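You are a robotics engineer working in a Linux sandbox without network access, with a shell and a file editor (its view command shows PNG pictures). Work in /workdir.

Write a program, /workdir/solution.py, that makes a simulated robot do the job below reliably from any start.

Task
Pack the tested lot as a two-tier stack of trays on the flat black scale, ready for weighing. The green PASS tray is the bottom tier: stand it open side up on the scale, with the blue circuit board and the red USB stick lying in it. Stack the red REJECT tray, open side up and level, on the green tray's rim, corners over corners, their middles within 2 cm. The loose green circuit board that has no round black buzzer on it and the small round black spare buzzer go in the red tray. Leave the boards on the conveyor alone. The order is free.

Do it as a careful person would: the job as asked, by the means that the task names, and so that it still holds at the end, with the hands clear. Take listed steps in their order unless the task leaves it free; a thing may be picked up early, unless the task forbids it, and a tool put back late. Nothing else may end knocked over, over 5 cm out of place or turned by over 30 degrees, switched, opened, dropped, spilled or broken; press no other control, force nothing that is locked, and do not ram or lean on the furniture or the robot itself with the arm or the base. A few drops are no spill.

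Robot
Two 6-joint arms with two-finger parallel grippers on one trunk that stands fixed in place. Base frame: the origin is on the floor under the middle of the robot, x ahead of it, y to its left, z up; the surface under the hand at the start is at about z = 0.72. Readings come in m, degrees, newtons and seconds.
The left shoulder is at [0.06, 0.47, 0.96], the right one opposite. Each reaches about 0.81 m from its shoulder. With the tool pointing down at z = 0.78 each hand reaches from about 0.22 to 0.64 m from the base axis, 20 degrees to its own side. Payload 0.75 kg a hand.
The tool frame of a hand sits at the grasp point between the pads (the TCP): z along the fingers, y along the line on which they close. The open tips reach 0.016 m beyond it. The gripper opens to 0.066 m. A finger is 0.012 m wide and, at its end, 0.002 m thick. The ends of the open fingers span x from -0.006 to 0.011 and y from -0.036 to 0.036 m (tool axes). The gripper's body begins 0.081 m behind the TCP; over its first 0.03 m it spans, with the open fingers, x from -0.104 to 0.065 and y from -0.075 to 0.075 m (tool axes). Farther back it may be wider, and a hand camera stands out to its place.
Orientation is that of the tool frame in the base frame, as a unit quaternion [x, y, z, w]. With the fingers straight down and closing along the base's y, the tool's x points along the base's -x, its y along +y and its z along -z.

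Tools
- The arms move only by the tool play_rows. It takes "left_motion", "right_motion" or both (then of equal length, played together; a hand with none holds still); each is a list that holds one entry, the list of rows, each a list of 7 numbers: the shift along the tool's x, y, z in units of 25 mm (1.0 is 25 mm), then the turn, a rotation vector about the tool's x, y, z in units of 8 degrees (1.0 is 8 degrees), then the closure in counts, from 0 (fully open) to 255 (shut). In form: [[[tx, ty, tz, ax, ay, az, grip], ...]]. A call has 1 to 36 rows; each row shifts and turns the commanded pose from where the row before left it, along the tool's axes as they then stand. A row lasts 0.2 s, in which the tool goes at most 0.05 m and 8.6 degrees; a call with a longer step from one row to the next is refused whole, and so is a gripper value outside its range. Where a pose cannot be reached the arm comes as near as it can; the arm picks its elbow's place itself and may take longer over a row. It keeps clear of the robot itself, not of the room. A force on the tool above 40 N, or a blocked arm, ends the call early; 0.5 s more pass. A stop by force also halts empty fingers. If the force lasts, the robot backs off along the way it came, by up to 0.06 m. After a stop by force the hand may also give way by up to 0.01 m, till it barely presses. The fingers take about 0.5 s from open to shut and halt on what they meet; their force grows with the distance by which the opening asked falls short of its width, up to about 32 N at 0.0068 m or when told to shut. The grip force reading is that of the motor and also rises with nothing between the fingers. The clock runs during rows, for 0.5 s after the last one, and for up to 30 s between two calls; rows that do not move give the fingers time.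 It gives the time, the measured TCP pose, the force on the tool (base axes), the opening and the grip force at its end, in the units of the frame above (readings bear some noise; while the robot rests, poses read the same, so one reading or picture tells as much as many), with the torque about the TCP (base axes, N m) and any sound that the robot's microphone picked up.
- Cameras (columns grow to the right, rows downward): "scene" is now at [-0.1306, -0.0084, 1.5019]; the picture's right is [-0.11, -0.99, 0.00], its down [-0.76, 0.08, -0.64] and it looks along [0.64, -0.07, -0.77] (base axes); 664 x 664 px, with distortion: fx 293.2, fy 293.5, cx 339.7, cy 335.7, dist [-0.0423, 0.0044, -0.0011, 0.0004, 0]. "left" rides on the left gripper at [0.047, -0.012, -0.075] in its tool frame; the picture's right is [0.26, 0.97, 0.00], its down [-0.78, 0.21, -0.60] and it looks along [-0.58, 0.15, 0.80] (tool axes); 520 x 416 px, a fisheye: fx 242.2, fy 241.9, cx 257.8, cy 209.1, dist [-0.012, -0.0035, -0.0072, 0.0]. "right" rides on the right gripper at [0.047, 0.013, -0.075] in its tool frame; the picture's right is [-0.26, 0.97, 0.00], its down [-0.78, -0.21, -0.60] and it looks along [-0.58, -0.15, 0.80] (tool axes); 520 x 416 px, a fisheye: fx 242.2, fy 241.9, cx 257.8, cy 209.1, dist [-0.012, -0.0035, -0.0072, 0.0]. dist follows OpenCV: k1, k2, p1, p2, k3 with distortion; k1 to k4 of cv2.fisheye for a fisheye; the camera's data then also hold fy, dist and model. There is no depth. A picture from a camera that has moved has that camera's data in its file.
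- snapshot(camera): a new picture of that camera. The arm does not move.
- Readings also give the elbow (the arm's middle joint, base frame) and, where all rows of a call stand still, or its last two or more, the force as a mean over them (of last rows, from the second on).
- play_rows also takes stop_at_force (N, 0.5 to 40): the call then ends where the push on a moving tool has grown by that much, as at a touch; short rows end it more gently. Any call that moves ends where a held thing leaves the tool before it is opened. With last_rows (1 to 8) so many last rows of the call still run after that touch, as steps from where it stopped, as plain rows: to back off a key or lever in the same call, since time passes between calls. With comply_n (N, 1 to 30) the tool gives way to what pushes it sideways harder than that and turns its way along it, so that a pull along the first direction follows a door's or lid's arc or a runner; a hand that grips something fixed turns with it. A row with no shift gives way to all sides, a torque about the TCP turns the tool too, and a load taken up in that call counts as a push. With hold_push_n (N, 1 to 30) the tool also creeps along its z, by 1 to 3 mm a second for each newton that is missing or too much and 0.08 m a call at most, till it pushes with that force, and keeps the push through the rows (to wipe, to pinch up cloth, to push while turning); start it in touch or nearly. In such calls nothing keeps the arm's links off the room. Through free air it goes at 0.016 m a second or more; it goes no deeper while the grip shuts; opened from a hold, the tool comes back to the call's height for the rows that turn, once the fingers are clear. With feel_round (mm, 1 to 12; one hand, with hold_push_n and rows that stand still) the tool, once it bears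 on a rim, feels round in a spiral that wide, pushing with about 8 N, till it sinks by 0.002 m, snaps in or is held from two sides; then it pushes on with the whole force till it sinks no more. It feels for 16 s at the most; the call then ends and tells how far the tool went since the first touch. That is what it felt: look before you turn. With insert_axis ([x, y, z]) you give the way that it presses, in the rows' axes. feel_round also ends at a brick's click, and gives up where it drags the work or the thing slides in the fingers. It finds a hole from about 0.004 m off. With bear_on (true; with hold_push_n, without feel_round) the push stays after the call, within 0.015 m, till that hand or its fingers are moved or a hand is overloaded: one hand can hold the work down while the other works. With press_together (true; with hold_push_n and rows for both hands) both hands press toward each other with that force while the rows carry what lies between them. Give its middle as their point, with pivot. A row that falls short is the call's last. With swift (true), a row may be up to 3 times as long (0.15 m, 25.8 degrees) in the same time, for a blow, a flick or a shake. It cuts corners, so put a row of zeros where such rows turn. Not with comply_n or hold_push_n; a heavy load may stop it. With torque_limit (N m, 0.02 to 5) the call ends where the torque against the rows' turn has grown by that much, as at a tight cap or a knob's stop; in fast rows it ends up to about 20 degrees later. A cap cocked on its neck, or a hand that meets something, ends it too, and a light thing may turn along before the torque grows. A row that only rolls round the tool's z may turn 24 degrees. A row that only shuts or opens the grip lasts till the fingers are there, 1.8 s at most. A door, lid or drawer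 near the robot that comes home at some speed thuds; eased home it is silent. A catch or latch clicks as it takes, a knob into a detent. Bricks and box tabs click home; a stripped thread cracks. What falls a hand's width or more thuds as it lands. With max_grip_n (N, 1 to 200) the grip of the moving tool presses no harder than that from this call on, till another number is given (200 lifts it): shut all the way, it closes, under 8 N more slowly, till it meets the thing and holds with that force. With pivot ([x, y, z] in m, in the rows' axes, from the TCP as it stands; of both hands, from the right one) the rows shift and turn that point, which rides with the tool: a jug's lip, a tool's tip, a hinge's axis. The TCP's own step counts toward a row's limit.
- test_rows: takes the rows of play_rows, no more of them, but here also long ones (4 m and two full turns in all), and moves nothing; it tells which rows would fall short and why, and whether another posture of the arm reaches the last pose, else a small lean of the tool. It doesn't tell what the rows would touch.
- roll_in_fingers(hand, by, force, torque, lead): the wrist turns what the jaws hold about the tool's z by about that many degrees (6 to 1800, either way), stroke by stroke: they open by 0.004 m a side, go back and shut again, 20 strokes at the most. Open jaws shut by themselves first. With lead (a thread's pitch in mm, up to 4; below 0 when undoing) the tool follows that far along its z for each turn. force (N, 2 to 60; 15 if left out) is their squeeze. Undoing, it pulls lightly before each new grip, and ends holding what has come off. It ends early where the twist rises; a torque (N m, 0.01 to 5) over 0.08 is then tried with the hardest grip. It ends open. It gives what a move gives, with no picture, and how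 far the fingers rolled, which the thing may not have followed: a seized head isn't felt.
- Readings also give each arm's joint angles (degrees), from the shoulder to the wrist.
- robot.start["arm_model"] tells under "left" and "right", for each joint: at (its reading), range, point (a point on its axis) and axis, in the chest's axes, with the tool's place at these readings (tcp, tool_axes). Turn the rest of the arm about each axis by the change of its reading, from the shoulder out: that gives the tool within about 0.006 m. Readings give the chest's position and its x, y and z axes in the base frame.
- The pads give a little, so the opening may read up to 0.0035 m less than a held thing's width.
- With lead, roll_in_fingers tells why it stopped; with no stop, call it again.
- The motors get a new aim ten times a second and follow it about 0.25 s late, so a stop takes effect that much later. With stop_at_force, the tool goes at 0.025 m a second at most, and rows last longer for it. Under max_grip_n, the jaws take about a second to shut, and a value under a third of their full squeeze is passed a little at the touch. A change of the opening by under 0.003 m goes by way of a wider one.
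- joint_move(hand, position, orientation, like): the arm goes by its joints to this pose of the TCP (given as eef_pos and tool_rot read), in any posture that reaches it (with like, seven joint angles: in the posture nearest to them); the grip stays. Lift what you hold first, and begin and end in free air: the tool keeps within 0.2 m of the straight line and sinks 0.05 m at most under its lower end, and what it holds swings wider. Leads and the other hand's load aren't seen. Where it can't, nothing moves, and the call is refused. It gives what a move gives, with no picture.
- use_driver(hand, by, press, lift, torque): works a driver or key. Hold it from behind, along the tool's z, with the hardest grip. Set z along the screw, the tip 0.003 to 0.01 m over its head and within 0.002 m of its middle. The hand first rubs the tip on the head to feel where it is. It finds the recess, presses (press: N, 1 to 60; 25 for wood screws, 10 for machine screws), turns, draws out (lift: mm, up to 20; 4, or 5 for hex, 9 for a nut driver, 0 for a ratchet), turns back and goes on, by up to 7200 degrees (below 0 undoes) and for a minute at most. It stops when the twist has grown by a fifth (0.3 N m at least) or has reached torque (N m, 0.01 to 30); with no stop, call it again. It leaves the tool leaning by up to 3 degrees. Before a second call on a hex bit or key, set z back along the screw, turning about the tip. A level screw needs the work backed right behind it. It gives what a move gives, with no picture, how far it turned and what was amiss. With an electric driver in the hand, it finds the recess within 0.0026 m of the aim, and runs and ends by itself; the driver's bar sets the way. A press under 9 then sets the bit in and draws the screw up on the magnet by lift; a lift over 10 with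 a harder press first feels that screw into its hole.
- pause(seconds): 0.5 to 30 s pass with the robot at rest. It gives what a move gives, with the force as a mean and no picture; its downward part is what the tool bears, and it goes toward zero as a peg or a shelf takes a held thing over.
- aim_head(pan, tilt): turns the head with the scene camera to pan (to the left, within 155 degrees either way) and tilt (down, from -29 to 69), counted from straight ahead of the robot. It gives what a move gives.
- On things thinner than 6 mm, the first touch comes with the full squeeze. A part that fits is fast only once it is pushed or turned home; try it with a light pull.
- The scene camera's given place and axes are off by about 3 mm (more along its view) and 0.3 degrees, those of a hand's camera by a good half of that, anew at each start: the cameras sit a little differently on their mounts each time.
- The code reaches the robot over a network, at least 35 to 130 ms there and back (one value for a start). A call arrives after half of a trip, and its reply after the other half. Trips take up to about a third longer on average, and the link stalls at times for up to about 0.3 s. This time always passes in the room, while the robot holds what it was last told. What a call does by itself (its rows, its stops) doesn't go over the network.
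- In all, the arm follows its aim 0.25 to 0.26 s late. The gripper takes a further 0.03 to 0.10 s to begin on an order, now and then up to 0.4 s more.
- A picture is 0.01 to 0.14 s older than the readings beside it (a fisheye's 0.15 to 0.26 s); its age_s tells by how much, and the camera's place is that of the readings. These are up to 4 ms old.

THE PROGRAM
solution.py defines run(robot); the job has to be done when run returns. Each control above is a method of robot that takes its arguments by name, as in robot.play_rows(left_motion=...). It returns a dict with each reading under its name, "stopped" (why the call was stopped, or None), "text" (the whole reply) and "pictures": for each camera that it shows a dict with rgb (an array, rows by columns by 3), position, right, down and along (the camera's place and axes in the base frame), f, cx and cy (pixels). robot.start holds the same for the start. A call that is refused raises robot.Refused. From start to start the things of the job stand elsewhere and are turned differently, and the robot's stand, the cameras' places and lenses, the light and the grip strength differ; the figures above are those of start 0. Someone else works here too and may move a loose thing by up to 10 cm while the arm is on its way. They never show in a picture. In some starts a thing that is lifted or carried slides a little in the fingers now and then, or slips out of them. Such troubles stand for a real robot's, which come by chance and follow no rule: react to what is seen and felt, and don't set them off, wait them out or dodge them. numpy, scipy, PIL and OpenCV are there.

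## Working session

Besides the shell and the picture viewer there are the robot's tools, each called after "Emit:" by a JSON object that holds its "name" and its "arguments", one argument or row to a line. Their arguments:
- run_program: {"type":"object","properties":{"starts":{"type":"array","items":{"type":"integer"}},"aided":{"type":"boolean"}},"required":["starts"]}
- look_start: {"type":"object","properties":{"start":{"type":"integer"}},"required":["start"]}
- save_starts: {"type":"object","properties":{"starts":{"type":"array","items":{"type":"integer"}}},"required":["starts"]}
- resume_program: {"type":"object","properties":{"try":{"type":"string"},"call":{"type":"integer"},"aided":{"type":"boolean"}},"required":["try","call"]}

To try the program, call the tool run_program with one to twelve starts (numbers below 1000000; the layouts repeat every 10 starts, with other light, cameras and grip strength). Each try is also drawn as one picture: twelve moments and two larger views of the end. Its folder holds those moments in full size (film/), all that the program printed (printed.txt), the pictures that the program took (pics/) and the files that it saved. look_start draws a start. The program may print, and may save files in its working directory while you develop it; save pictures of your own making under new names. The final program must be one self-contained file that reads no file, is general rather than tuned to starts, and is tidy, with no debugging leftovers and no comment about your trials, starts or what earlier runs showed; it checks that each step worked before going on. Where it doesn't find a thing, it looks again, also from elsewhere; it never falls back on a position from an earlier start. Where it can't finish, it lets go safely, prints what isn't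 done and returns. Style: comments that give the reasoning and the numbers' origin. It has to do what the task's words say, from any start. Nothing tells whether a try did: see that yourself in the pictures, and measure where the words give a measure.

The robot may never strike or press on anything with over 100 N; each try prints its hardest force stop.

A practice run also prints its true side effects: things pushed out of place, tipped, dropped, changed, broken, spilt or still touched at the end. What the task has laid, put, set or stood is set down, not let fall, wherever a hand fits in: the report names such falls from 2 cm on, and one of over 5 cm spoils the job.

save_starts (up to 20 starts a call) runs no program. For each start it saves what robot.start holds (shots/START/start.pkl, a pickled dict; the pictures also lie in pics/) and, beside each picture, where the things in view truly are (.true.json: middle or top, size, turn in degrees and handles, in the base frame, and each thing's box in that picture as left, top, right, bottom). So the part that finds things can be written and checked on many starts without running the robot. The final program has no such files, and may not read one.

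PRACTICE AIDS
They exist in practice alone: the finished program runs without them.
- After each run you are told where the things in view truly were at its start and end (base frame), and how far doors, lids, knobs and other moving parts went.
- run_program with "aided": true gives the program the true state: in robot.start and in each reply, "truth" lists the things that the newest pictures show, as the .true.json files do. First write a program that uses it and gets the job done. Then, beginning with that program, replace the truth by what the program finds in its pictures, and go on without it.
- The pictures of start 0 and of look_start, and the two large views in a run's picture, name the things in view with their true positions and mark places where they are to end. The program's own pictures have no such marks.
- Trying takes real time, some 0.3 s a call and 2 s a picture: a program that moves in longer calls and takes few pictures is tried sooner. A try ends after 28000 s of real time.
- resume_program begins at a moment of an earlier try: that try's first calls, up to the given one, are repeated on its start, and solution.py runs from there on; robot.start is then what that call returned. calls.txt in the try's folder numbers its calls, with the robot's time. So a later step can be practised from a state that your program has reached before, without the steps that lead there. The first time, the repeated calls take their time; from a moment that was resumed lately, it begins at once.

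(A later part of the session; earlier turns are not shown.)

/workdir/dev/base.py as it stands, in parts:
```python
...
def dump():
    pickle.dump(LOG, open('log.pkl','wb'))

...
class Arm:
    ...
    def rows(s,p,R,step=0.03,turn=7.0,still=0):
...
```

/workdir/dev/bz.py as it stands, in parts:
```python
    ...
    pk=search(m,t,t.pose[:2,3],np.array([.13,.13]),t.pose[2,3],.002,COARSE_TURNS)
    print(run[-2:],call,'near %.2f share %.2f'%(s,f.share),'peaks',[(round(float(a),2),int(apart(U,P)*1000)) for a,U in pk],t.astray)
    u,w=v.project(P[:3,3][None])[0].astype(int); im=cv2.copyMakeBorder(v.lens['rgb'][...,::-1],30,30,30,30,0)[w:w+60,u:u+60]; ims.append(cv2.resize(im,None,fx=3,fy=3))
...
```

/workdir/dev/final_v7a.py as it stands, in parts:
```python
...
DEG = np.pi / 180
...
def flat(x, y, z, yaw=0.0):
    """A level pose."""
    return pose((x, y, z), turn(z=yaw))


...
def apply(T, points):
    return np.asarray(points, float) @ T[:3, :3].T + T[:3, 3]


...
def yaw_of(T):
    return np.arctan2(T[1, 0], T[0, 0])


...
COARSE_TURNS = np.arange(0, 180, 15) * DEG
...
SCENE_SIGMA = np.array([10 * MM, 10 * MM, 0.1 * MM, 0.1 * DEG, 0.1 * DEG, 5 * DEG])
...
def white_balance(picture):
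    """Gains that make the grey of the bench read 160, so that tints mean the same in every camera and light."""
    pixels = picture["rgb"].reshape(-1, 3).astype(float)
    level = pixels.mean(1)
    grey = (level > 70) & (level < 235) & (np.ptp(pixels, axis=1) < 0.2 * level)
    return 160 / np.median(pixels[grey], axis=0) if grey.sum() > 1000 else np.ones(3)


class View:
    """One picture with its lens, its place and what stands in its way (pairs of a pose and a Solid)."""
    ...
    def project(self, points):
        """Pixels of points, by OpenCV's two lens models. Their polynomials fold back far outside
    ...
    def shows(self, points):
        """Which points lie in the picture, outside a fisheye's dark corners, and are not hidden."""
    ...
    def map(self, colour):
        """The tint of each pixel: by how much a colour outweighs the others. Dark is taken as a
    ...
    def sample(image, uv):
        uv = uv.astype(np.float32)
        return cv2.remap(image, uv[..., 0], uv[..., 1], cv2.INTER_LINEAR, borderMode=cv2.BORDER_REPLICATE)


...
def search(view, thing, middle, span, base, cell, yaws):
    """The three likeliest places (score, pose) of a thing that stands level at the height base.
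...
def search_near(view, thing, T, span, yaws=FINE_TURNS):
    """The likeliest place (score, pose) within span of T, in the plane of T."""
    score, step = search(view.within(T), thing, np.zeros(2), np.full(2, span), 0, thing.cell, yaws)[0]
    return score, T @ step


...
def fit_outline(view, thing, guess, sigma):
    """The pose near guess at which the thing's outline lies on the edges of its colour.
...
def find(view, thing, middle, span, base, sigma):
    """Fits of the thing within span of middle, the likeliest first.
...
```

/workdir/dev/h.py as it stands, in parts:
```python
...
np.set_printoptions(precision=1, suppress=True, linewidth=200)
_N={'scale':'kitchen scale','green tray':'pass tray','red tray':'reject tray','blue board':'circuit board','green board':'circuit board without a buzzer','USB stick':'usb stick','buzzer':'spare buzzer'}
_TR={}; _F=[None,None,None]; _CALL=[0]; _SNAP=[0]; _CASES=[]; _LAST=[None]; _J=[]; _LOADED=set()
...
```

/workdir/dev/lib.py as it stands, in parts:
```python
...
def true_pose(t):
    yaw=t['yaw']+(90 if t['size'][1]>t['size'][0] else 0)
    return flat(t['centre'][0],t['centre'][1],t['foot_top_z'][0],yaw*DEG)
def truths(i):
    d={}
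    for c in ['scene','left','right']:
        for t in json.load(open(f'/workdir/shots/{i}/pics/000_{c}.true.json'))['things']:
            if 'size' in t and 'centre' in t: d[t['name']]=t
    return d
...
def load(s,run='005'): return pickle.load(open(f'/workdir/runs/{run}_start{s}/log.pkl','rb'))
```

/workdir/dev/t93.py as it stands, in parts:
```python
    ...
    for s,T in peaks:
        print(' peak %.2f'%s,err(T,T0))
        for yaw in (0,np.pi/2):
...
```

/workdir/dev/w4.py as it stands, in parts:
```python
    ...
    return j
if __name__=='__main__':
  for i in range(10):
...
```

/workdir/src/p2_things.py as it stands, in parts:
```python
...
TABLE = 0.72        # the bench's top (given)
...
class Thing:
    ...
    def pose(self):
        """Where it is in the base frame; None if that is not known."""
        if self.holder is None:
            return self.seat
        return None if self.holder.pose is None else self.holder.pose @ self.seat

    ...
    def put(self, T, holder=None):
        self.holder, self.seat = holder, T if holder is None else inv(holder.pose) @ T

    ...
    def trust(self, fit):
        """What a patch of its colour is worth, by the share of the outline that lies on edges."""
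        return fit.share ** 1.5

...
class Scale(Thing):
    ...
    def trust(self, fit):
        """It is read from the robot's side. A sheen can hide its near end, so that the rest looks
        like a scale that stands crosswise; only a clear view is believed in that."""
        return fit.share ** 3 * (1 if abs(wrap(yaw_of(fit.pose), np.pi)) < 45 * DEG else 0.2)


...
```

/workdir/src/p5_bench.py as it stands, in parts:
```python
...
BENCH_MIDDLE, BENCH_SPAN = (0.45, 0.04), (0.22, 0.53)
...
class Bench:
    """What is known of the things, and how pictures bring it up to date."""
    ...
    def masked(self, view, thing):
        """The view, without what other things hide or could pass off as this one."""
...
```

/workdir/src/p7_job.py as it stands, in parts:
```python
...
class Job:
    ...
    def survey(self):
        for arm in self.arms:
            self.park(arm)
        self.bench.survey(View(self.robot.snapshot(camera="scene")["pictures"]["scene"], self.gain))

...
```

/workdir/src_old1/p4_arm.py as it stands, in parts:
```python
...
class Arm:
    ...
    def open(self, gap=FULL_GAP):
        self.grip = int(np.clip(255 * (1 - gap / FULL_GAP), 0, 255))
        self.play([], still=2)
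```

View /workdir/v/a.png

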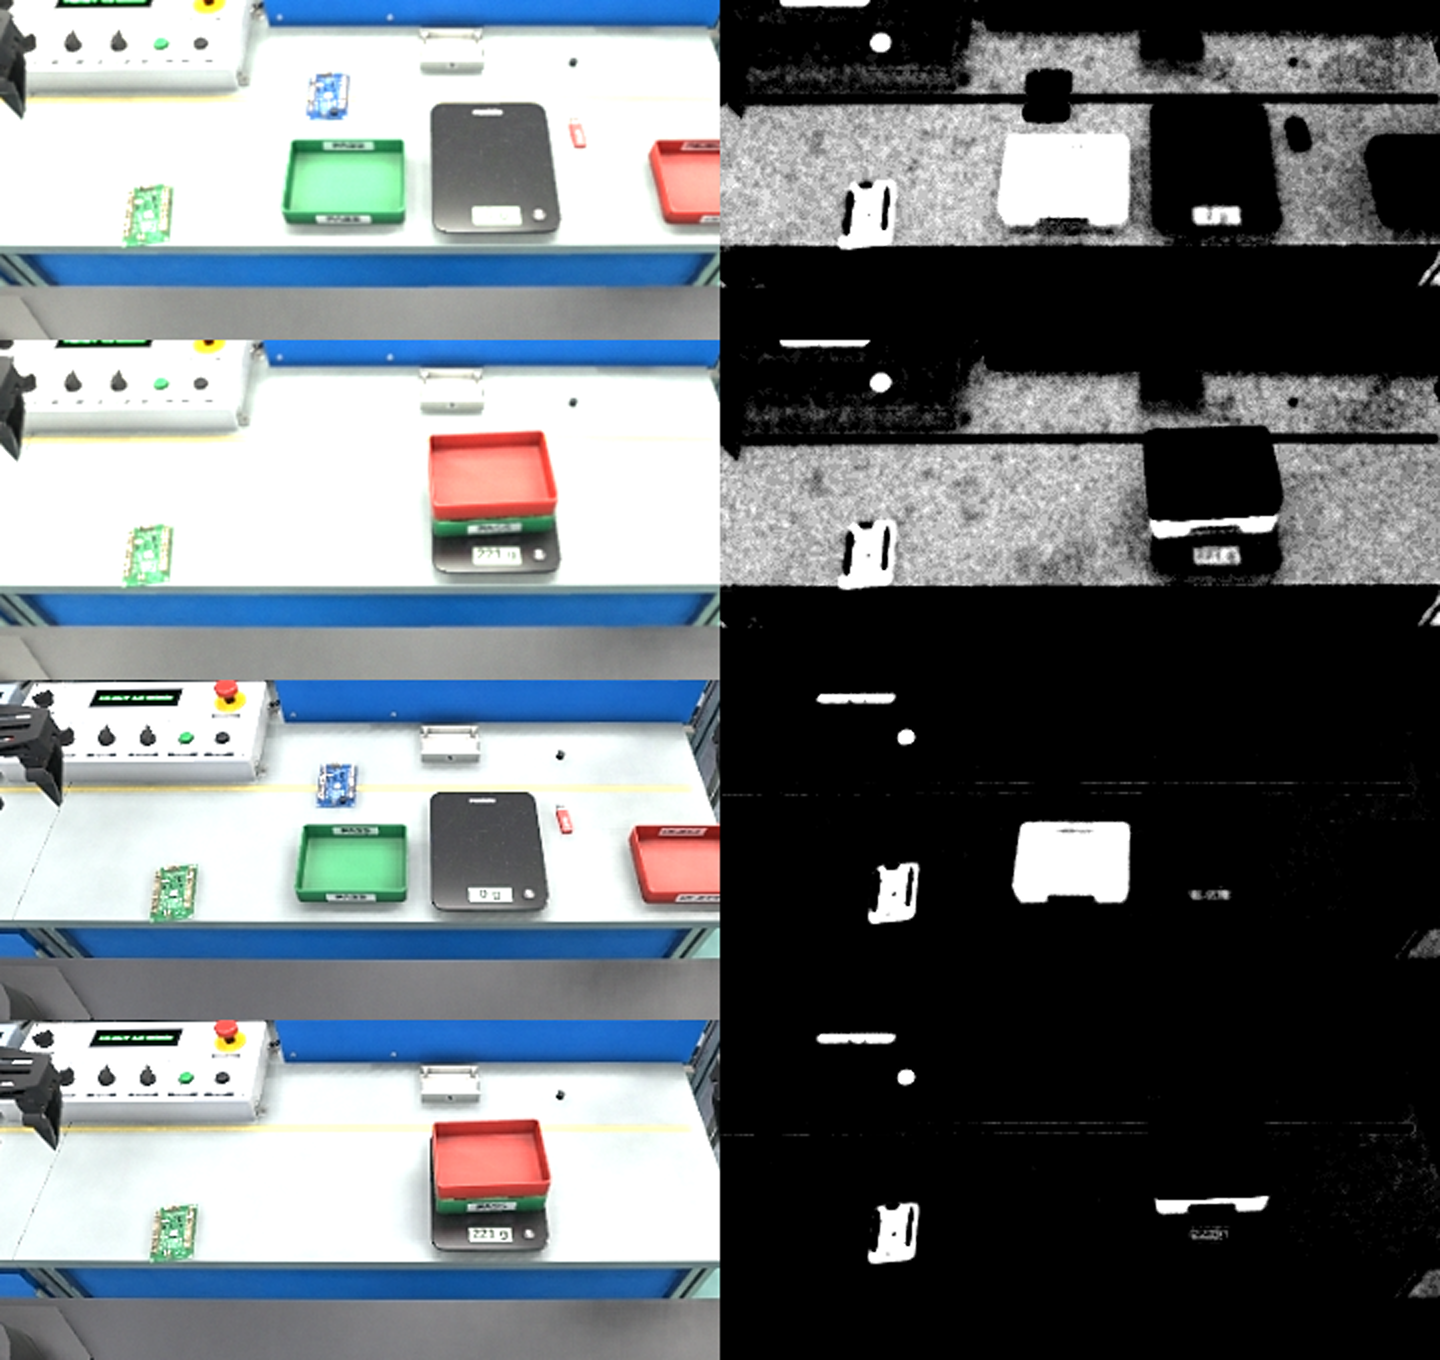

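```bash
cd /workdir/dev && grep -n "white_balance\|\.gain" ../src/*.py; cat > x3.py <<'E'
from lib import *
def pic(f):
    j=json.load(open(f[:-4]+'.json')); j=dict(j.get('camera',j)); j['rgb']=cv2.imread(f)[...,::-1].copy(); return j
grid=np.array([(x,y,TABLE) for x in np.linspace(0.34,0.52,19) for y in np.linspace(-0.42,0.42,85)])
def bench(p):
    v=View(p); ok=v.shows(grid); px=v.sample(v.rgb,v.project(grid[ok])[None])[0]
    l=px.mean(1); g=(np.ptp(px,axis=1)<0.2*l)&(l>70)
    return np.median(px[g],0) if g.sum()>20 else np.full(3,np.nan)
seen=set(); rows={c:[] for c in ('scene','left','right')}
for d in sorted(glob.glob('/workdir/runs/*'),reverse=True):
    s=d.split('start')[1]
    if s in seen or not os.path.exists(d+'/pics/000_scene.png'): continue
    if len(glob.glob(d+'/pics/*scene.png'))<6: continue
    seen.add(s)
    for c in rows:
        fs=sorted(glob.glob(d+'/pics/*%s.png'%c))
        if len(fs)<4 or not fs[0].endswith('000_%s.png'%c): continue
        g=white_balance(pic(fs[0]))
        b=np.nanmedian([bench(pic(f)) for f in fs[1:(2 if c=='scene' else 9)]],0)
        r,gg,bb=b*g
        rows[c].append((int(os.path.basename(d)[:3]),int(s),g.mean(),b.mean(),(b*g).mean(),min(gg-r,1.3*(gg-bb)),bb-(r+gg)/2,r-max(gg,bb)))
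for c,a in rows.items():
    a=np.array(a); print(c,len(a))
    for k,n in enumerate(['gain','raw level','level','green','blue','red']):
        print('  %-10s'%n,np.round(np.nanpercentile(a[:,2+k],[0,5,25,50,75,95,100]),2).tolist())
    print('  worst green',[(int(x[0]),int(x[1]),round(x[5],1),round(x[4])) for x in a[np.argsort(-a[:,5])[:8]]])
    print('  worst blue',[(int(x[0]),int(x[1]),round(x[6],1),round(x[4])) for x in a[np.argsort(-a[:,6])[:8]]])
pickle.dump(rows,open('wb.pkl','wb'))
E
python3 x3.py 2>&1 | grep -v Warn; nproc
```

```text
../src/p3_vision.py:31:def white_balance(picture):
../src/p4_arm.py:130:        self.lens, self.gain = start["pictures"][side], white_balance(start["pictures"][side])
../src/p4_arm.py:134:        self.mount = pose(camera_offset(View(self.lens, self.gain, self.given_mount), self.gap)) @ self.given_mount
../src/p4_arm.py:182:        view = View(picture, self.gain)
../src/p7_job.py:15:        self.gain = white_balance(robot.start["pictures"]["scene"])
../src/p7_job.py:41:        self.bench.survey(View(self.robot.snapshot(camera="scene")["pictures"]["scene"], self.gain))
scene 80
  gain       [1.17, 1.27, 1.4, 1.6, 1.71, 1.85, 1.93]
  raw level  [134.65, 152.46, 167.03, 176.09, 182.13, 200.46, 213.85]
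  level      [170.96, 194.97, 238.37, 287.37, 314.08, 331.1, 339.77]
  green      [-21.93, -3.66, 2.7, 6.37, 10.19, 12.67, 16.59]
  blue       [-17.8, -13.85, -9.53, -6.37, -3.5, 1.09, 4.7]
  red        [-17.14, -13.73, -10.64, -7.15, -3.34, 3.66, 21.93]
  worst green [(71, 118000, np.float64(16.6), 323), (55, 74555, np.float64(13.2), 310), (71, 118999, np.float64(12.9), 315), (53, 52333, np.float64(12.7), 249), (71, 118333, np.float64(12.7), 322), (50, 183, np.float64(12.0), 331), (70, 107444, np.float64(11.8), 315), (50, 189, np.float64(11.6), 327)]
  worst blue [(50, 184, np.float64(4.7), 216), (70, 107000, np.float64(3.0), 257), (53, 52999, np.float64(1.8), 325), (70, 107888, np.float64(1.7), 240), (53, 52111, np.float64(1.1), 303), (54, 63111, np.float64(-0.0), 279), (66, 85999, np.float64(-0.3), 288), (64, 85888, np.float64(-1.1), 293)]
left 80
  gain       [0.82, 0.85, 0.89, 0.96, 1.01, 1.1, 1.16]
  raw level  [137.57, 147.71, 159.95, 170.88, 183.94, 198.3, 211.06]
  level      [141.64, 151.22, 156.44, 162.52, 168.4, 177.56, 189.15]
  green      [-17.15, -1.49, -0.56, -0.05, 0.42, 1.27, 1.84]
  blue       [-6.87, -1.47, -0.85, -0.31, 0.1, 0.6, 1.55]
  red        [-2.11, -1.61, -0.8, -0.28, 0.27, 1.25, 15.44]
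  worst green [(53, 52111, np.float64(1.8), 177), (53, 52666, np.float64(1.6), 170), (50, 186, np.float64(1.4), 167), (55, 74888, np.float64(1.3), 151), (54, 63888, np.float64(1.3), 161), (71, 118888, np.float64(1.2), 176), (53, 52777, np.float64(1.1), 165), (55, 74444, np.float64(1.0), 142)]
  worst blue [(54, 63444, np.float64(1.5), 168), (70, 107000, np.float64(0.8), 157), (64, 85222, np.float64(0.7), 163), (50, 180, np.float64(0.7), 158), (70, 107333, np.float64(0.6), 169), (50, 181, np.float64(0.6), 157), (56, 74222, np.float64(0.6), 155), (64, 85888, np.float64(0.5), 154)]
right 80
  gain       [0.81, 0.87, 0.95, 1.0, 1.07, 1.15, 1.27]
  raw level  [130.04, 135.93, 152.42, 163.94, 177.0, 197.05, 217.25]
  level      [141.74, 151.45, 157.36, 165.29, 171.41, 184.96, 204.89]
  green      [-18.71, -5.98, -0.31, 0.26, 0.88, 1.81, 3.06]
  blue       [-8.58, -3.19, -1.45, -0.57, 0.09, 0.89, 8.16]
  red        [-11.76, -2.59, -1.33, -0.58, -0.16, 3.05, 17.94]
  worst green [(55, 74777, np.float64(3.1), 144), (50, 185, np.float64(2.6), 178), (54, 63000, np.float64(2.3), 171), (54, 63666, np.float64(2.0), 174), (50, 180, np.float64(1.8), 186), (53, 52888, np.float64(1.8), 153), (54, 63777, np.float64(1.7), 174), (53, 52555, np.float64(1.7), 164)]
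  worst blue [(71, 118999, np.float64(8.2), 205), (53, 52777, np.float64(2.4), 179), (70, 107555, np.float64(1.3), 170), (55, 74444, np.float64(1.0), 161), (64, 85444, np.float64(0.9), 163), (54, 63111, np.float64(0.7), 167), (54, 63444, np.float64(0.7), 168), (56, 74111, np.float64(0.7), 150)]
2
```

```bash
cd /workdir && sed -n '/^class Arm/,$p' src/p4_arm.py | head -120; sed -n 1,32p solution.py
```

```text
class Arm:
    """One arm with its gripper and camera. It has three poses: the one last commanded, the one
    read from the motors, which lags behind that, and the hand's true one. Goals are true poses."""

    def __init__(self, robot, side):
        start = robot.start
        self.robot, self.side = robot, side
        chest = pose(start["chest position"], np.transpose(start["chest axes"]))
        self.chain = Chain(start["arm_model"][side], chest)
        self.note(start)
        # The camera's place on the gripper is given, in mm. Its pictures report it with an offset of
        # up to 2.5 mm, which stays the same in the base frame however the hand turns (measured).
        self.lens, self.gain = start["pictures"][side], white_balance(start["pictures"][side])
        camera, rides = View(self.lens).place, (47, 12.5 if side == "right" else -12.5, -75)
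        self.given_mount = pose(np.array(rides) * MM, self.read[:3, :3].T @ camera[:3, :3])
        self.bias = (camera - self.read @ self.given_mount)[:3, 3]
        self.mount = pose(camera_offset(View(self.lens, self.gain, self.given_mount), self.gap)) @ self.given_mount
        self.command, self.grip = None, 0
        # The way each joint last went, and what its lag is beyond the model, for either way.
        self.way, self.trim = np.ones(6), np.zeros((2, 6))
        # The true pose against the one that is read.
        self.shift, self.twist = np.zeros(3), np.eye(3)

    def note(self, reply):
        """Take over the readings. The angles are solved for the pose, which is read more finely."""
        side = self.side
        self.read = pose(reply[side + "_eef_pos"], Rotation.from_quat(reply[side + "_tool_rot"]).as_matrix())
        self.joints = [float(angle) for angle in reply[side + "_joint angles"]]
        self.q = self.chain.solve(self.read, np.array(self.joints)[JOINTS] * DEG)[0]
        self.gap = reply[side + "_finger_gap"]

    @property
    def hand(self):
        """Where the hand truly is, as far as its camera has told."""
        return pose(self.read[:3, 3] + self.shift, self.twist @ self.read[:3, :3])

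    def as_read(self, T):
        """What the motors read when the hand is truly at T."""
        return pose(T[:3, 3] - self.shift, self.twist.T @ T[:3, :3])

    def correct(self, seen, known):
        """Take the hand to be where it must be for a thing seen at one pose to stand at the other."""
        hand = known @ inv(seen) @ self.hand
        self.shift, self.twist = hand[:3, 3] - self.read[:3, 3], hand[:3, :3] @ self.read[:3, :3].T

    def angles(self, T):
        return self.chain.angles(self.as_read(T))

    def within_reach(self, T):
        """T, drawn in towards the shoulder till the arm is no longer than 0.585 m (see Chain.strain)."""
        v = self.chain.arm_vector(self.as_read(T))
        share = np.sqrt(max(0.585 ** 2 - v[2] ** 2, 0)) / np.linalg.norm(v[:2])
        return pose(v * (1, 1, 0) * min(share - 1, 0)) @ T

    def balls(self, T, q, gap):
        """The hand and, last, four balls for the forearm, in the base frame."""
        local = hand_balls(gap)
        elbow, wrist = self.chain.forward(q)[2][[2, 4]]
        forearm = [np.r_[wrist + (elbow - wrist) * k, 35 * MM] for k in (0.2, 0.4, 0.6, 0.8)]
        return np.vstack([np.column_stack([apply(T, local[:, :3]), local[:, 3]]), forearm])

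    def view(self):
        """A new picture. The camera's place in it is a fresher reading than the last move's."""
        picture = self.robot.snapshot(camera=self.side)["pictures"][self.side]
        view = View(picture, self.gain)
        self.read = pose(-self.bias) @ view.place @ inv(self.given_mount)
        self.q = self.chain.solve(self.read, self.q)[0]
        view.place = self.hand @ self.mount
        view.blockers = [(self.hand, solid) for solid in finger_solids(self.gap, 3 * MM)]
        return view

    def lag(self, q, way):
        """How far the joints come to rest from their command: the arm's weight draws them down
        and friction holds them back. At the shoulder both grow with the reach (degrees, measured)."""
        reach = np.linalg.norm(self.chain.arm_vector(self.chain.forward(q)[0])[:2])
        weight = np.array([0, 4.0 * reach - 0.46, 0.28, 0, 0.1, 0])
        friction = np.array([0.15, 1.85 * reach + 0.35, 0.28, 0.2, 0.1, 0.15])
        return (weight - way * friction) * DEG + ((1 + way) * self.trim[0] + (1 - way) * self.trim[1]) / 2

    def resync(self):
        """Rows go on from the commanded pose, which is not known at first or after a stop.
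        joint_move sets it outright; 20 mm up is more than the arm sags, so the hand does not sink."""
        goal = raised(self.read, 20 * MM)
        try:
            self.note(self.robot.joint_move(hand=self.side, position=goal[:3, 3].tolist(), like=self.joints,
                                            orientation=Rotation.from_matrix(goal[:3, :3]).as_quat().tolist()))
        except self.robot.Refused:
            goal = self.chain.forward(self.q - self.lag(self.q, self.way))[0]
        self.command = goal

    def play(self, commands, still=0, **options):
        """Command these poses, then stand for some rows. A row counts in 25 mm and 8 degrees, and
        may be 50 mm and 8.6 degrees long; a call takes 36 of them (given)."""
        if self.command is None:
            self.resync()
        rows = []
        for T in commands:
            local = inv(self.command) @ T
            rv = Rotation.from_matrix(local[:3, :3]).as_rotvec()
            n = int(np.ceil(max(np.linalg.norm(local[:3, 3]) / 0.048, np.linalg.norm(rv) / (8.3 * DEG), 1e-6)))
            for i in range(n):
                rows.append([*turn(*rv * -i / n) @ local[:3, 3] / n / 0.025, *rv / n / (8 * DEG), self.grip])
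            self.command = T
        rows += [[0] * 6 + [self.grip]] * still
        for i in range(0, len(rows), 36):
            options[self.side + "_motion"] = [np.array(rows[i:i + 36], float).tolist()]
            try:
                reply = self.robot.play_rows(**options)
            except self.robot.Refused as refusal:
                self.command = None
                raise Trouble("a move was refused: %s" % refusal)
            self.note(reply)
            if reply["stopped"]:
                self.command = None
                raise Trouble("a move was %s" % reply["stopped"])

    def run(self, angles, free=True):
        """Go through these joint angles, each commanded ahead by its lag, and come to rest."""
        commands, before = [], self.q
        for q in angles:
"""Packs the tested lot as a two-tier stack of trays on the scale.

The stack is built from the bottom up: green tray onto the scale, USB stick and blue board into
it, red tray onto its rim, buzzer and green board into that. So the trays are carried empty, and
the scale, in the middle of the bench, is a place that either arm reaches. Only a part that lies
on the scale, or that the stack would hide, is packed beforehand.

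The scene camera tells where things stand, and all places are counted in its frame. The hands lie
millimetres and degrees from where their motors say, so before each grip the hand's camera looks
into a tray: a large, level outline at a known place, which gives the hand's true pose. Heights
are found by touch. The trays have 3 mm walls and no lip, so the free hand's camera watches the
rims while the red tray is set down.

The bench is surveyed anew after every step, and whatever is not in its place is done again. That
also covers a thing that someone has moved or that has slipped out of the fingers.

Numbers marked "given" are from the robot's description or the task. The sizes of the things and
fixtures, their colours and the joints' lag are measured on this equipment. Lengths are in metres
and angles in radians; poses are 4 x 4 matrices.
"""

import collections
import contextlib
import copy
import itertools

import cv2
import numpy as np
from scipy import fft
from scipy.spatial import ConvexHull
from scipy.spatial.transform import Rotation
```

```bash
cd /workdir && cp -r src src_old14; ls shots | tr '\n' ' '; cd dev; python3 - <<'E'
from lib import *
print(sorted(truths(0).keys()))
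for i in range(10):
    t=truths(i); print(i,[k for k in ('kitchen scale','pass tray','reject tray','circuit board','circuit board without a buzzer','usb stick','spare buzzer') if k not in t])
E
cat > x4.py <<'E'
from lib import *
from multiprocessing import Pool
cv2.setNumThreads(1)
def pic(f):
    j=json.load(open(f[:-4]+'.json')); j=dict(j.get('camera',j)); j['rgb']=cv2.imread(f)[...,::-1].copy(); return j
grid=np.array([(x,y,TABLE) for x in np.linspace(0.34,0.52,19) for y in np.linspace(-0.42,0.42,85)])
def bench(p):
    v=View(p); ok=v.shows(grid); px=v.sample(v.rgb,v.project(grid[ok])[None])[0]
    l=px.mean(1); g=(np.ptp(px,axis=1)<0.2*l)&(l>70)
    return np.median(px[g],0),g.sum()
N=dict(scale='kitchen scale',green='pass tray',red='reject tray',blue='circuit board',board='circuit board without a buzzer',stick='usb stick',buzzer='spare buzzer')
TR={}
for s in sorted(map(int,os.listdir('/workdir/shots'))):
    for k,v in truths(s).items(): TR.setdefault(s%10,{}).setdefault(k,v)
def one(d):
    s=int(d.split('start')[1]); fs=sorted(glob.glob(d+'/pics/*scene.png'))
    p0,p1=pic(fs[0]),pic(fs[1]); b0,n=bench(p0); out={}
    for name,gain in (('old',white_balance(p0)),('160',160/b0),('220',220/b0),('280',280/b0)):
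        b=Bench(); v=View(p1,gain); b.survey(v); r={}
        for k,tn in N.items():
            if tn not in TR[s%10]: continue
            t=getattr(b,k); c=np.array(TR[s%10][tn]['centre'][:2]); P=t.pose
            err=np.inf if P is None else np.linalg.norm(P[:2,3]-c)
            t.put(None); fits=find(b.masked(v,t),t,BENCH_MIDDLE,BENCH_SPAN,TABLE,SCENE_SIGMA); t.put(P)
            good=[f for f in fits if np.linalg.norm(f.pose[:2,3]-c)<.025]
            r[k]=(err,max([f.score for f in good]+[0]),max([f.score for f in fits if f not in good]+[0]),max([f.share for f in good]+[0]))
        r['rear']=b.rear[:2,3]
        out[name]=r
    return s,n,out
if __name__=='__main__':
    seen={}
    for d in sorted(glob.glob('/workdir/runs/*'),reverse=True):
        fs=sorted(glob.glob(d+'/pics/*scene.png'))
        if len(fs)>=6 and fs[0].endswith('000_scene.png') and int(os.path.basename(fs[1])[:3])<12: seen.setdefault(d.split('start')[1],d)
    with Pool(2) as p: res=p.map(one,list(seen.values()))
    pickle.dump(res,open('x4.pkl','wb')); print(len(res),'min pts',min(r[1] for r in res))
    for k in N:
        print(k)
        for name in ('old','160','220','280'):
            a=np.array([(s,)+o[name][k] for s,n,o in res if k in o[name]])
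            bad=a[a[:,1]>.02]
            print('  %-4s n %d wrong %s | err med %.1f p95 %.1f | score min %.2f p5 %.2f med %.2f | false max %.2f | share p5 %.2f'%(name,len(a),[(int(x[0]),'none' if np.isinf(x[1]) else int(x[1]*1000)) for x in bad],*(np.percentile(a[a[:,1]<.02,1],[50,95])*1000),*np.percentile(a[:,2],[0,5,50]),a[:,3].max(),np.percentile(a[:,4],5)))
E
time OMP_NUM_THREADS=1 OPENBLAS_NUM_THREADS=1 python3 x4.py
```

```text
0 1 10 11 12 13 14 15 16 160 164 169 17 179 18 19 2 3 4 5 6 7 74111 74222 8 85222 85666 9 ['circuit board', 'circuit board without a buzzer', 'kitchen scale', 'number five board carrier', 'pass tray', 'reject tray', 'spare buzzer', 'usb stick']
0 []
1 []
2 []
3 []
4 []
5 []
6 []
7 []
8 []
9 []
80 min pts 766
scale
  old  n 80 wrong [(118333, 20)] | err med 5.0 p95 11.4 | score min 0.00 p5 0.14 med 0.27 | false max 0.06 | share p5 0.78
  160  n 80 wrong [(118333, 'none')] | err med 5.0 p95 10.9 | score min 0.00 p5 0.12 med 0.26 | false max 0.00 | share p5 0.78
  220  n 80 wrong [(118333, 'none')] | err med 5.0 p95 11.0 | score min 0.00 p5 0.12 med 0.27 | false max 0.05 | share p5 0.78
  280  n 80 wrong [(118333, 'none')] | err med 5.0 p95 11.0 | score min 0.00 p5 0.12 med 0.27 | false max 0.06 | share p5 0.78
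green
  old  n 80 wrong [(52555, 20)] | err med 5.5 p95 12.0 | score min 0.16 p5 0.23 med 0.54 | false max 0.00 | share p5 0.60
  160  n 80 wrong [] | err med 5.4 p95 12.2 | score min 0.27 p5 0.32 med 0.62 | false max 0.00 | share p5 0.60
  220  n 80 wrong [] | err med 5.5 p95 10.9 | score min 0.29 p5 0.36 med 0.67 | false max 0.00 | share p5 0.63
  280  n 80 wrong [] | err med 5.5 p95 10.9 | score min 0.31 p5 0.37 med 0.69 | false max 0.00 | share p5 0.62
red
  old  n 80 wrong [] | err med 6.1 p95 10.3 | score min 0.24 p5 0.36 med 0.58 | false max 0.00 | share p5 0.58
  160  n 80 wrong [] | err med 6.1 p95 11.2 | score min 0.29 p5 0.34 med 0.56 | false max 0.00 | share p5 0.56
  220  n 80 wrong [] | err med 6.3 p95 11.2 | score min 0.32 p5 0.37 med 0.59 | false max 0.00 | share p5 0.56
  280  n 80 wrong [] | err med 6.1 p95 10.7 | score min 0.32 p5 0.40 med 0.58 | false max 0.16 | share p5 0.60
blue
  old  n 80 wrong [(52888, 676)] | err med 5.4 p95 10.4 | score min 0.35 p5 0.39 med 0.53 | false max 0.39 | share p5 0.63
  160  n 80 wrong [(52888, 676)] | err med 5.3 p95 10.5 | score min 0.30 p5 0.37 med 0.47 | false max 0.37 | share p5 0.60
  220  n 80 wrong [(52888, 676)] | err med 5.4 p95 10.5 | score min 0.35 p5 0.40 med 0.52 | false max 0.39 | share p5 0.60
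  280  n 80 wrong [] | err med 5.3 p95 10.8 | score min 0.37 p5 0.40 med 0.52 | false max 0.42 | share p5 0.62
board
  old  n 80 wrong [(118000, 382)] | err med 5.2 p95 9.9 | score min 0.00 p5 0.22 med 0.45 | false max 0.19 | share p5 0.65
  160  n 80 wrong [] | err med 5.1 p95 9.9 | score min 0.24 p5 0.35 med 0.59 | false max 0.09 | share p5 0.57
  220  n 80 wrong [] | err med 5.2 p95 10.2 | score min 0.44 p5 0.45 med 0.66 | false max 0.16 | share p5 0.67
  280  n 80 wrong [] | err med 5.3 p95 10.0 | score min 0.43 p5 0.46 med 0.66 | false max 0.19 | share p5 0.67
stick
  old  n 80 wrong [(96666, 'none')] | err med 6.9 p95 15.5 | score min 0.00 p5 0.70 med 0.90 | false max 0.21 | share p5 1.00
  160  n 80 wrong [] | err med 6.9 p95 15.5 | score min 0.84 p5 0.87 med 0.96 | false max 0.16 | share p5 1.00
  220  n 80 wrong [] | err med 6.9 p95 15.5 | score min 0.70 p5 0.74 med 0.90 | false max 0.17 | share p5 1.00
  280  n 80 wrong [] | err med 7.0 p95 15.5 | score min 0.59 p5 0.63 med 0.83 | false max 0.25 | share p5 1.00
buzzer
  old  n 80 wrong [] | err med 5.4 p95 11.3 | score min 0.25 p5 0.29 med 0.44 | false max 0.21 | share p5 0.67
  160  n 80 wrong [] | err med 5.3 p95 11.4 | score min 0.23 p5 0.28 med 0.43 | false max 0.20 | share p5 0.67
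  220  n 80 wrong [] | err med 5.3 p95 11.5 | score min 0.23 p5 0.28 med 0.44 | false max 0.21 | share p5 0.67
  280  n 80 wrong [] | err med 5.5 p95 11.6 | score min 0.23 p5 0.29 med 0.44 | false max 0.00 | share p5 0.67
real	8m53.233s
user	17m24.114s
sys	0m4.631s
```

```bash
cd /workdir/dev && cat > x5.py <<'E'
from x4 import *
o=[]
for run,k in (('071_start118333','scale'),('053_start52888','blue')):
    d='/workdir/runs/'+run; fs=sorted(glob.glob(d+'/pics/*scene.png')); p0,p1=pic(fs[0]),pic(fs[1]); s=int(run.split('start')[1])
    b=Bench(); v=View(p1,220/bench(p0)[0]); b.survey(v); t=getattr(b,k); P=t.pose; t.put(None)
    print(run,'rear',b.rear[:3,3]*1000,'found',None if P is None else P[:3,3]*1000,'true',TR[s%10][N[k]]['centre'])
    mv=b.masked(v,t)
    im=cv2.resize(p1['rgb'][...,::-1].copy(),None,fx=3,fy=3,interpolation=cv2.INTER_CUBIC)
    m=v.map(t.colour); m=np.clip((m-(-280 if k=='scale' else 0))/(100 if k=='scale' else 60),0,1)*255
    im2=cv2.cvtColor(cv2.resize(m.astype(np.uint8),None,fx=3,fy=3),cv2.COLOR_GRAY2BGR)
    for score,T in search(mv,t,np.array(BENCH_MIDDLE),np.array(BENCH_SPAN),TABLE,2*t.cell,COARSE_TURNS):
        for yaw in (0,np.pi/2):
            G=T@flat(0,0,0,yaw); sc,near=search_near(mv,t,G,10*t.cell)
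            for U in (near,G):
                f=fit_outline(mv,t,U,SCENE_SIGMA)
                if f.pose is None: continue
                print('  peak %.2f'%score,T[:2,3]*1000,round(yaw_of(G)/DEG),'near %.2f'%sc,'->',f.pose[:2,3]*1000,round(yaw_of(f.pose)/DEG),'share %.2f shown %d trust*score %.3f'%(f.share,f.shown,sc*t.trust(f)))
        for q in v.project(apply(T,t.rim[0])): cv2.circle(im,tuple(np.int32((q+.5)*3)),1,(0,255,255),-1)
    f=fit_outline(mv,t,true_pose(TR[s%10][N[k]]),SCENE_SIGMA); print('  from truth',f.pose[:2,3]*1000,f.share,search_near(mv,t,f.pose,0,[0])[0])
    c=np.s_[260*3:430*3,280*3:540*3]
    o.append(np.hstack([im[c],im2[c]]))
cv2.imwrite('/workdir/v/a.png',np.vstack(o))
E
python3 x5.py; cat ../runs/053_start52888/printed.txt
```

```text
071_start118333 rear [-3.  9.  0.] found None true [0.36, 0.023, 0.729]
  peak 0.15 [378.   0.] 90 near 0.20 -> [381.    2.8] 90 share 0.62 shown 104 trust*score 0.010
  peak 0.15 [378.   0.] 90 near 0.20 -> [381.1   2.7] 90 share 0.62 shown 104 trust*score 0.010
  peak 0.15 [378.   0.] 180 near 0.18 -> [355.7  30. ] -179 share 0.59 shown 108 trust*score 0.037
  peak 0.15 [378.   0.] 180 near 0.18 -> [383.1   0. ] -179 share 0.04 shown 105 trust*score 0.000
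  peak 0.08 [602. 312.] 0 near 0.09 -> [603.  308.4] 1 share 0.52 shown 64 trust*score 0.012
  peak 0.08 [602. 312.] 0 near 0.09 -> [603.  308.9] 1 share 0.52 shown 64 trust*score 0.012
  peak 0.08 [602. 312.] 90 near 0.03 -> [577.9 332.5] 90 share 0.49 shown 70 trust*score 0.001
  peak 0.08 [602. 312.] 90 near 0.03 -> [599.1 312. ] 89 share 0.04 shown 69 trust*score 0.000
  peak 0.06 [570. 568.] 90 near 0.04 -> [575.2 564.2] 90 share 0.71 shown 52 trust*score 0.003
  peak 0.06 [570. 568.] 90 near 0.04 -> [575.2 566.8] 90 share 0.71 shown 52 trust*score 0.003
  peak 0.06 [570. 568.] 180 near 0.03 -> [533.1 578.9] -162 share 0.18 shown 67 trust*score 0.000
  peak 0.06 [570. 568.] 180 near 0.03 -> [570.  573.3] -180 share 0.09 shown 54 trust*score 0.000
  from truth [360.5  29.6] 0.6944444444444444 0.12766996
053_start52888 rear [13. -7.  0.] found [ 687.5 -489.8  720. ] true [0.483, 0.155, 0.727]
  peak 0.64 [490. 148.] 30 near 0.81 -> [489.8 147.9] 26 share 0.57 shown 106 trust*score 0.346
  peak 0.64 [490. 148.] 30 near 0.81 -> [488.4 147.1] 30 share 0.52 shown 106 trust*score 0.304
  peak 0.64 [490. 148.] 120 near 0.19 -> [520.2 142.6] 135 share 0.32 shown 79 trust*score 0.034
  peak 0.64 [490. 148.] 120 near 0.19 -> [487.5 155.2] 121 share 0.27 shown 79 trust*score 0.026
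  peak 0.42 [ 670. -492.] 90 near 0.56 -> [ 687.5 -489.8] 88 share 0.79 shown 61 trust*score 0.388
  peak 0.42 [ 670. -492.] 90 near 0.56 -> [ 670.  -490.5] 91 share 0.27 shown 74 trust*score 0.078
  peak 0.42 [ 670. -492.] 180 near 0.41 -> [ 698.8 -516.3] 166 share 0.49 shown 41 trust*score 0.141
  peak 0.42 [ 670. -492.] 180 near 0.41 -> [ 670.  -486.6] 180 share 0.08 shown 51 trust*score 0.009
  peak 0.40 [670. 152.] 90 near 0.51 -> [690.4 151.6] 91 share 0.72 shown 60 trust*score 0.309
  peak 0.40 [670. 152.] 90 near 0.51 -> [670.1 149.7] 91 share 0.19 shown 73 trust*score 0.043
  peak 0.40 [670. 152.] 180 near 0.34 -> [699.3 171. ] -163 share 0.61 shown 54 trust*score 0.165
  peak 0.40 [670. 152.] 180 near 0.34 -> [670. 152.] 180 share 0.00 shown 73 trust*score 0.000
  from truth [484.6 160.5] 0.5188679245283019 0.44771034
```

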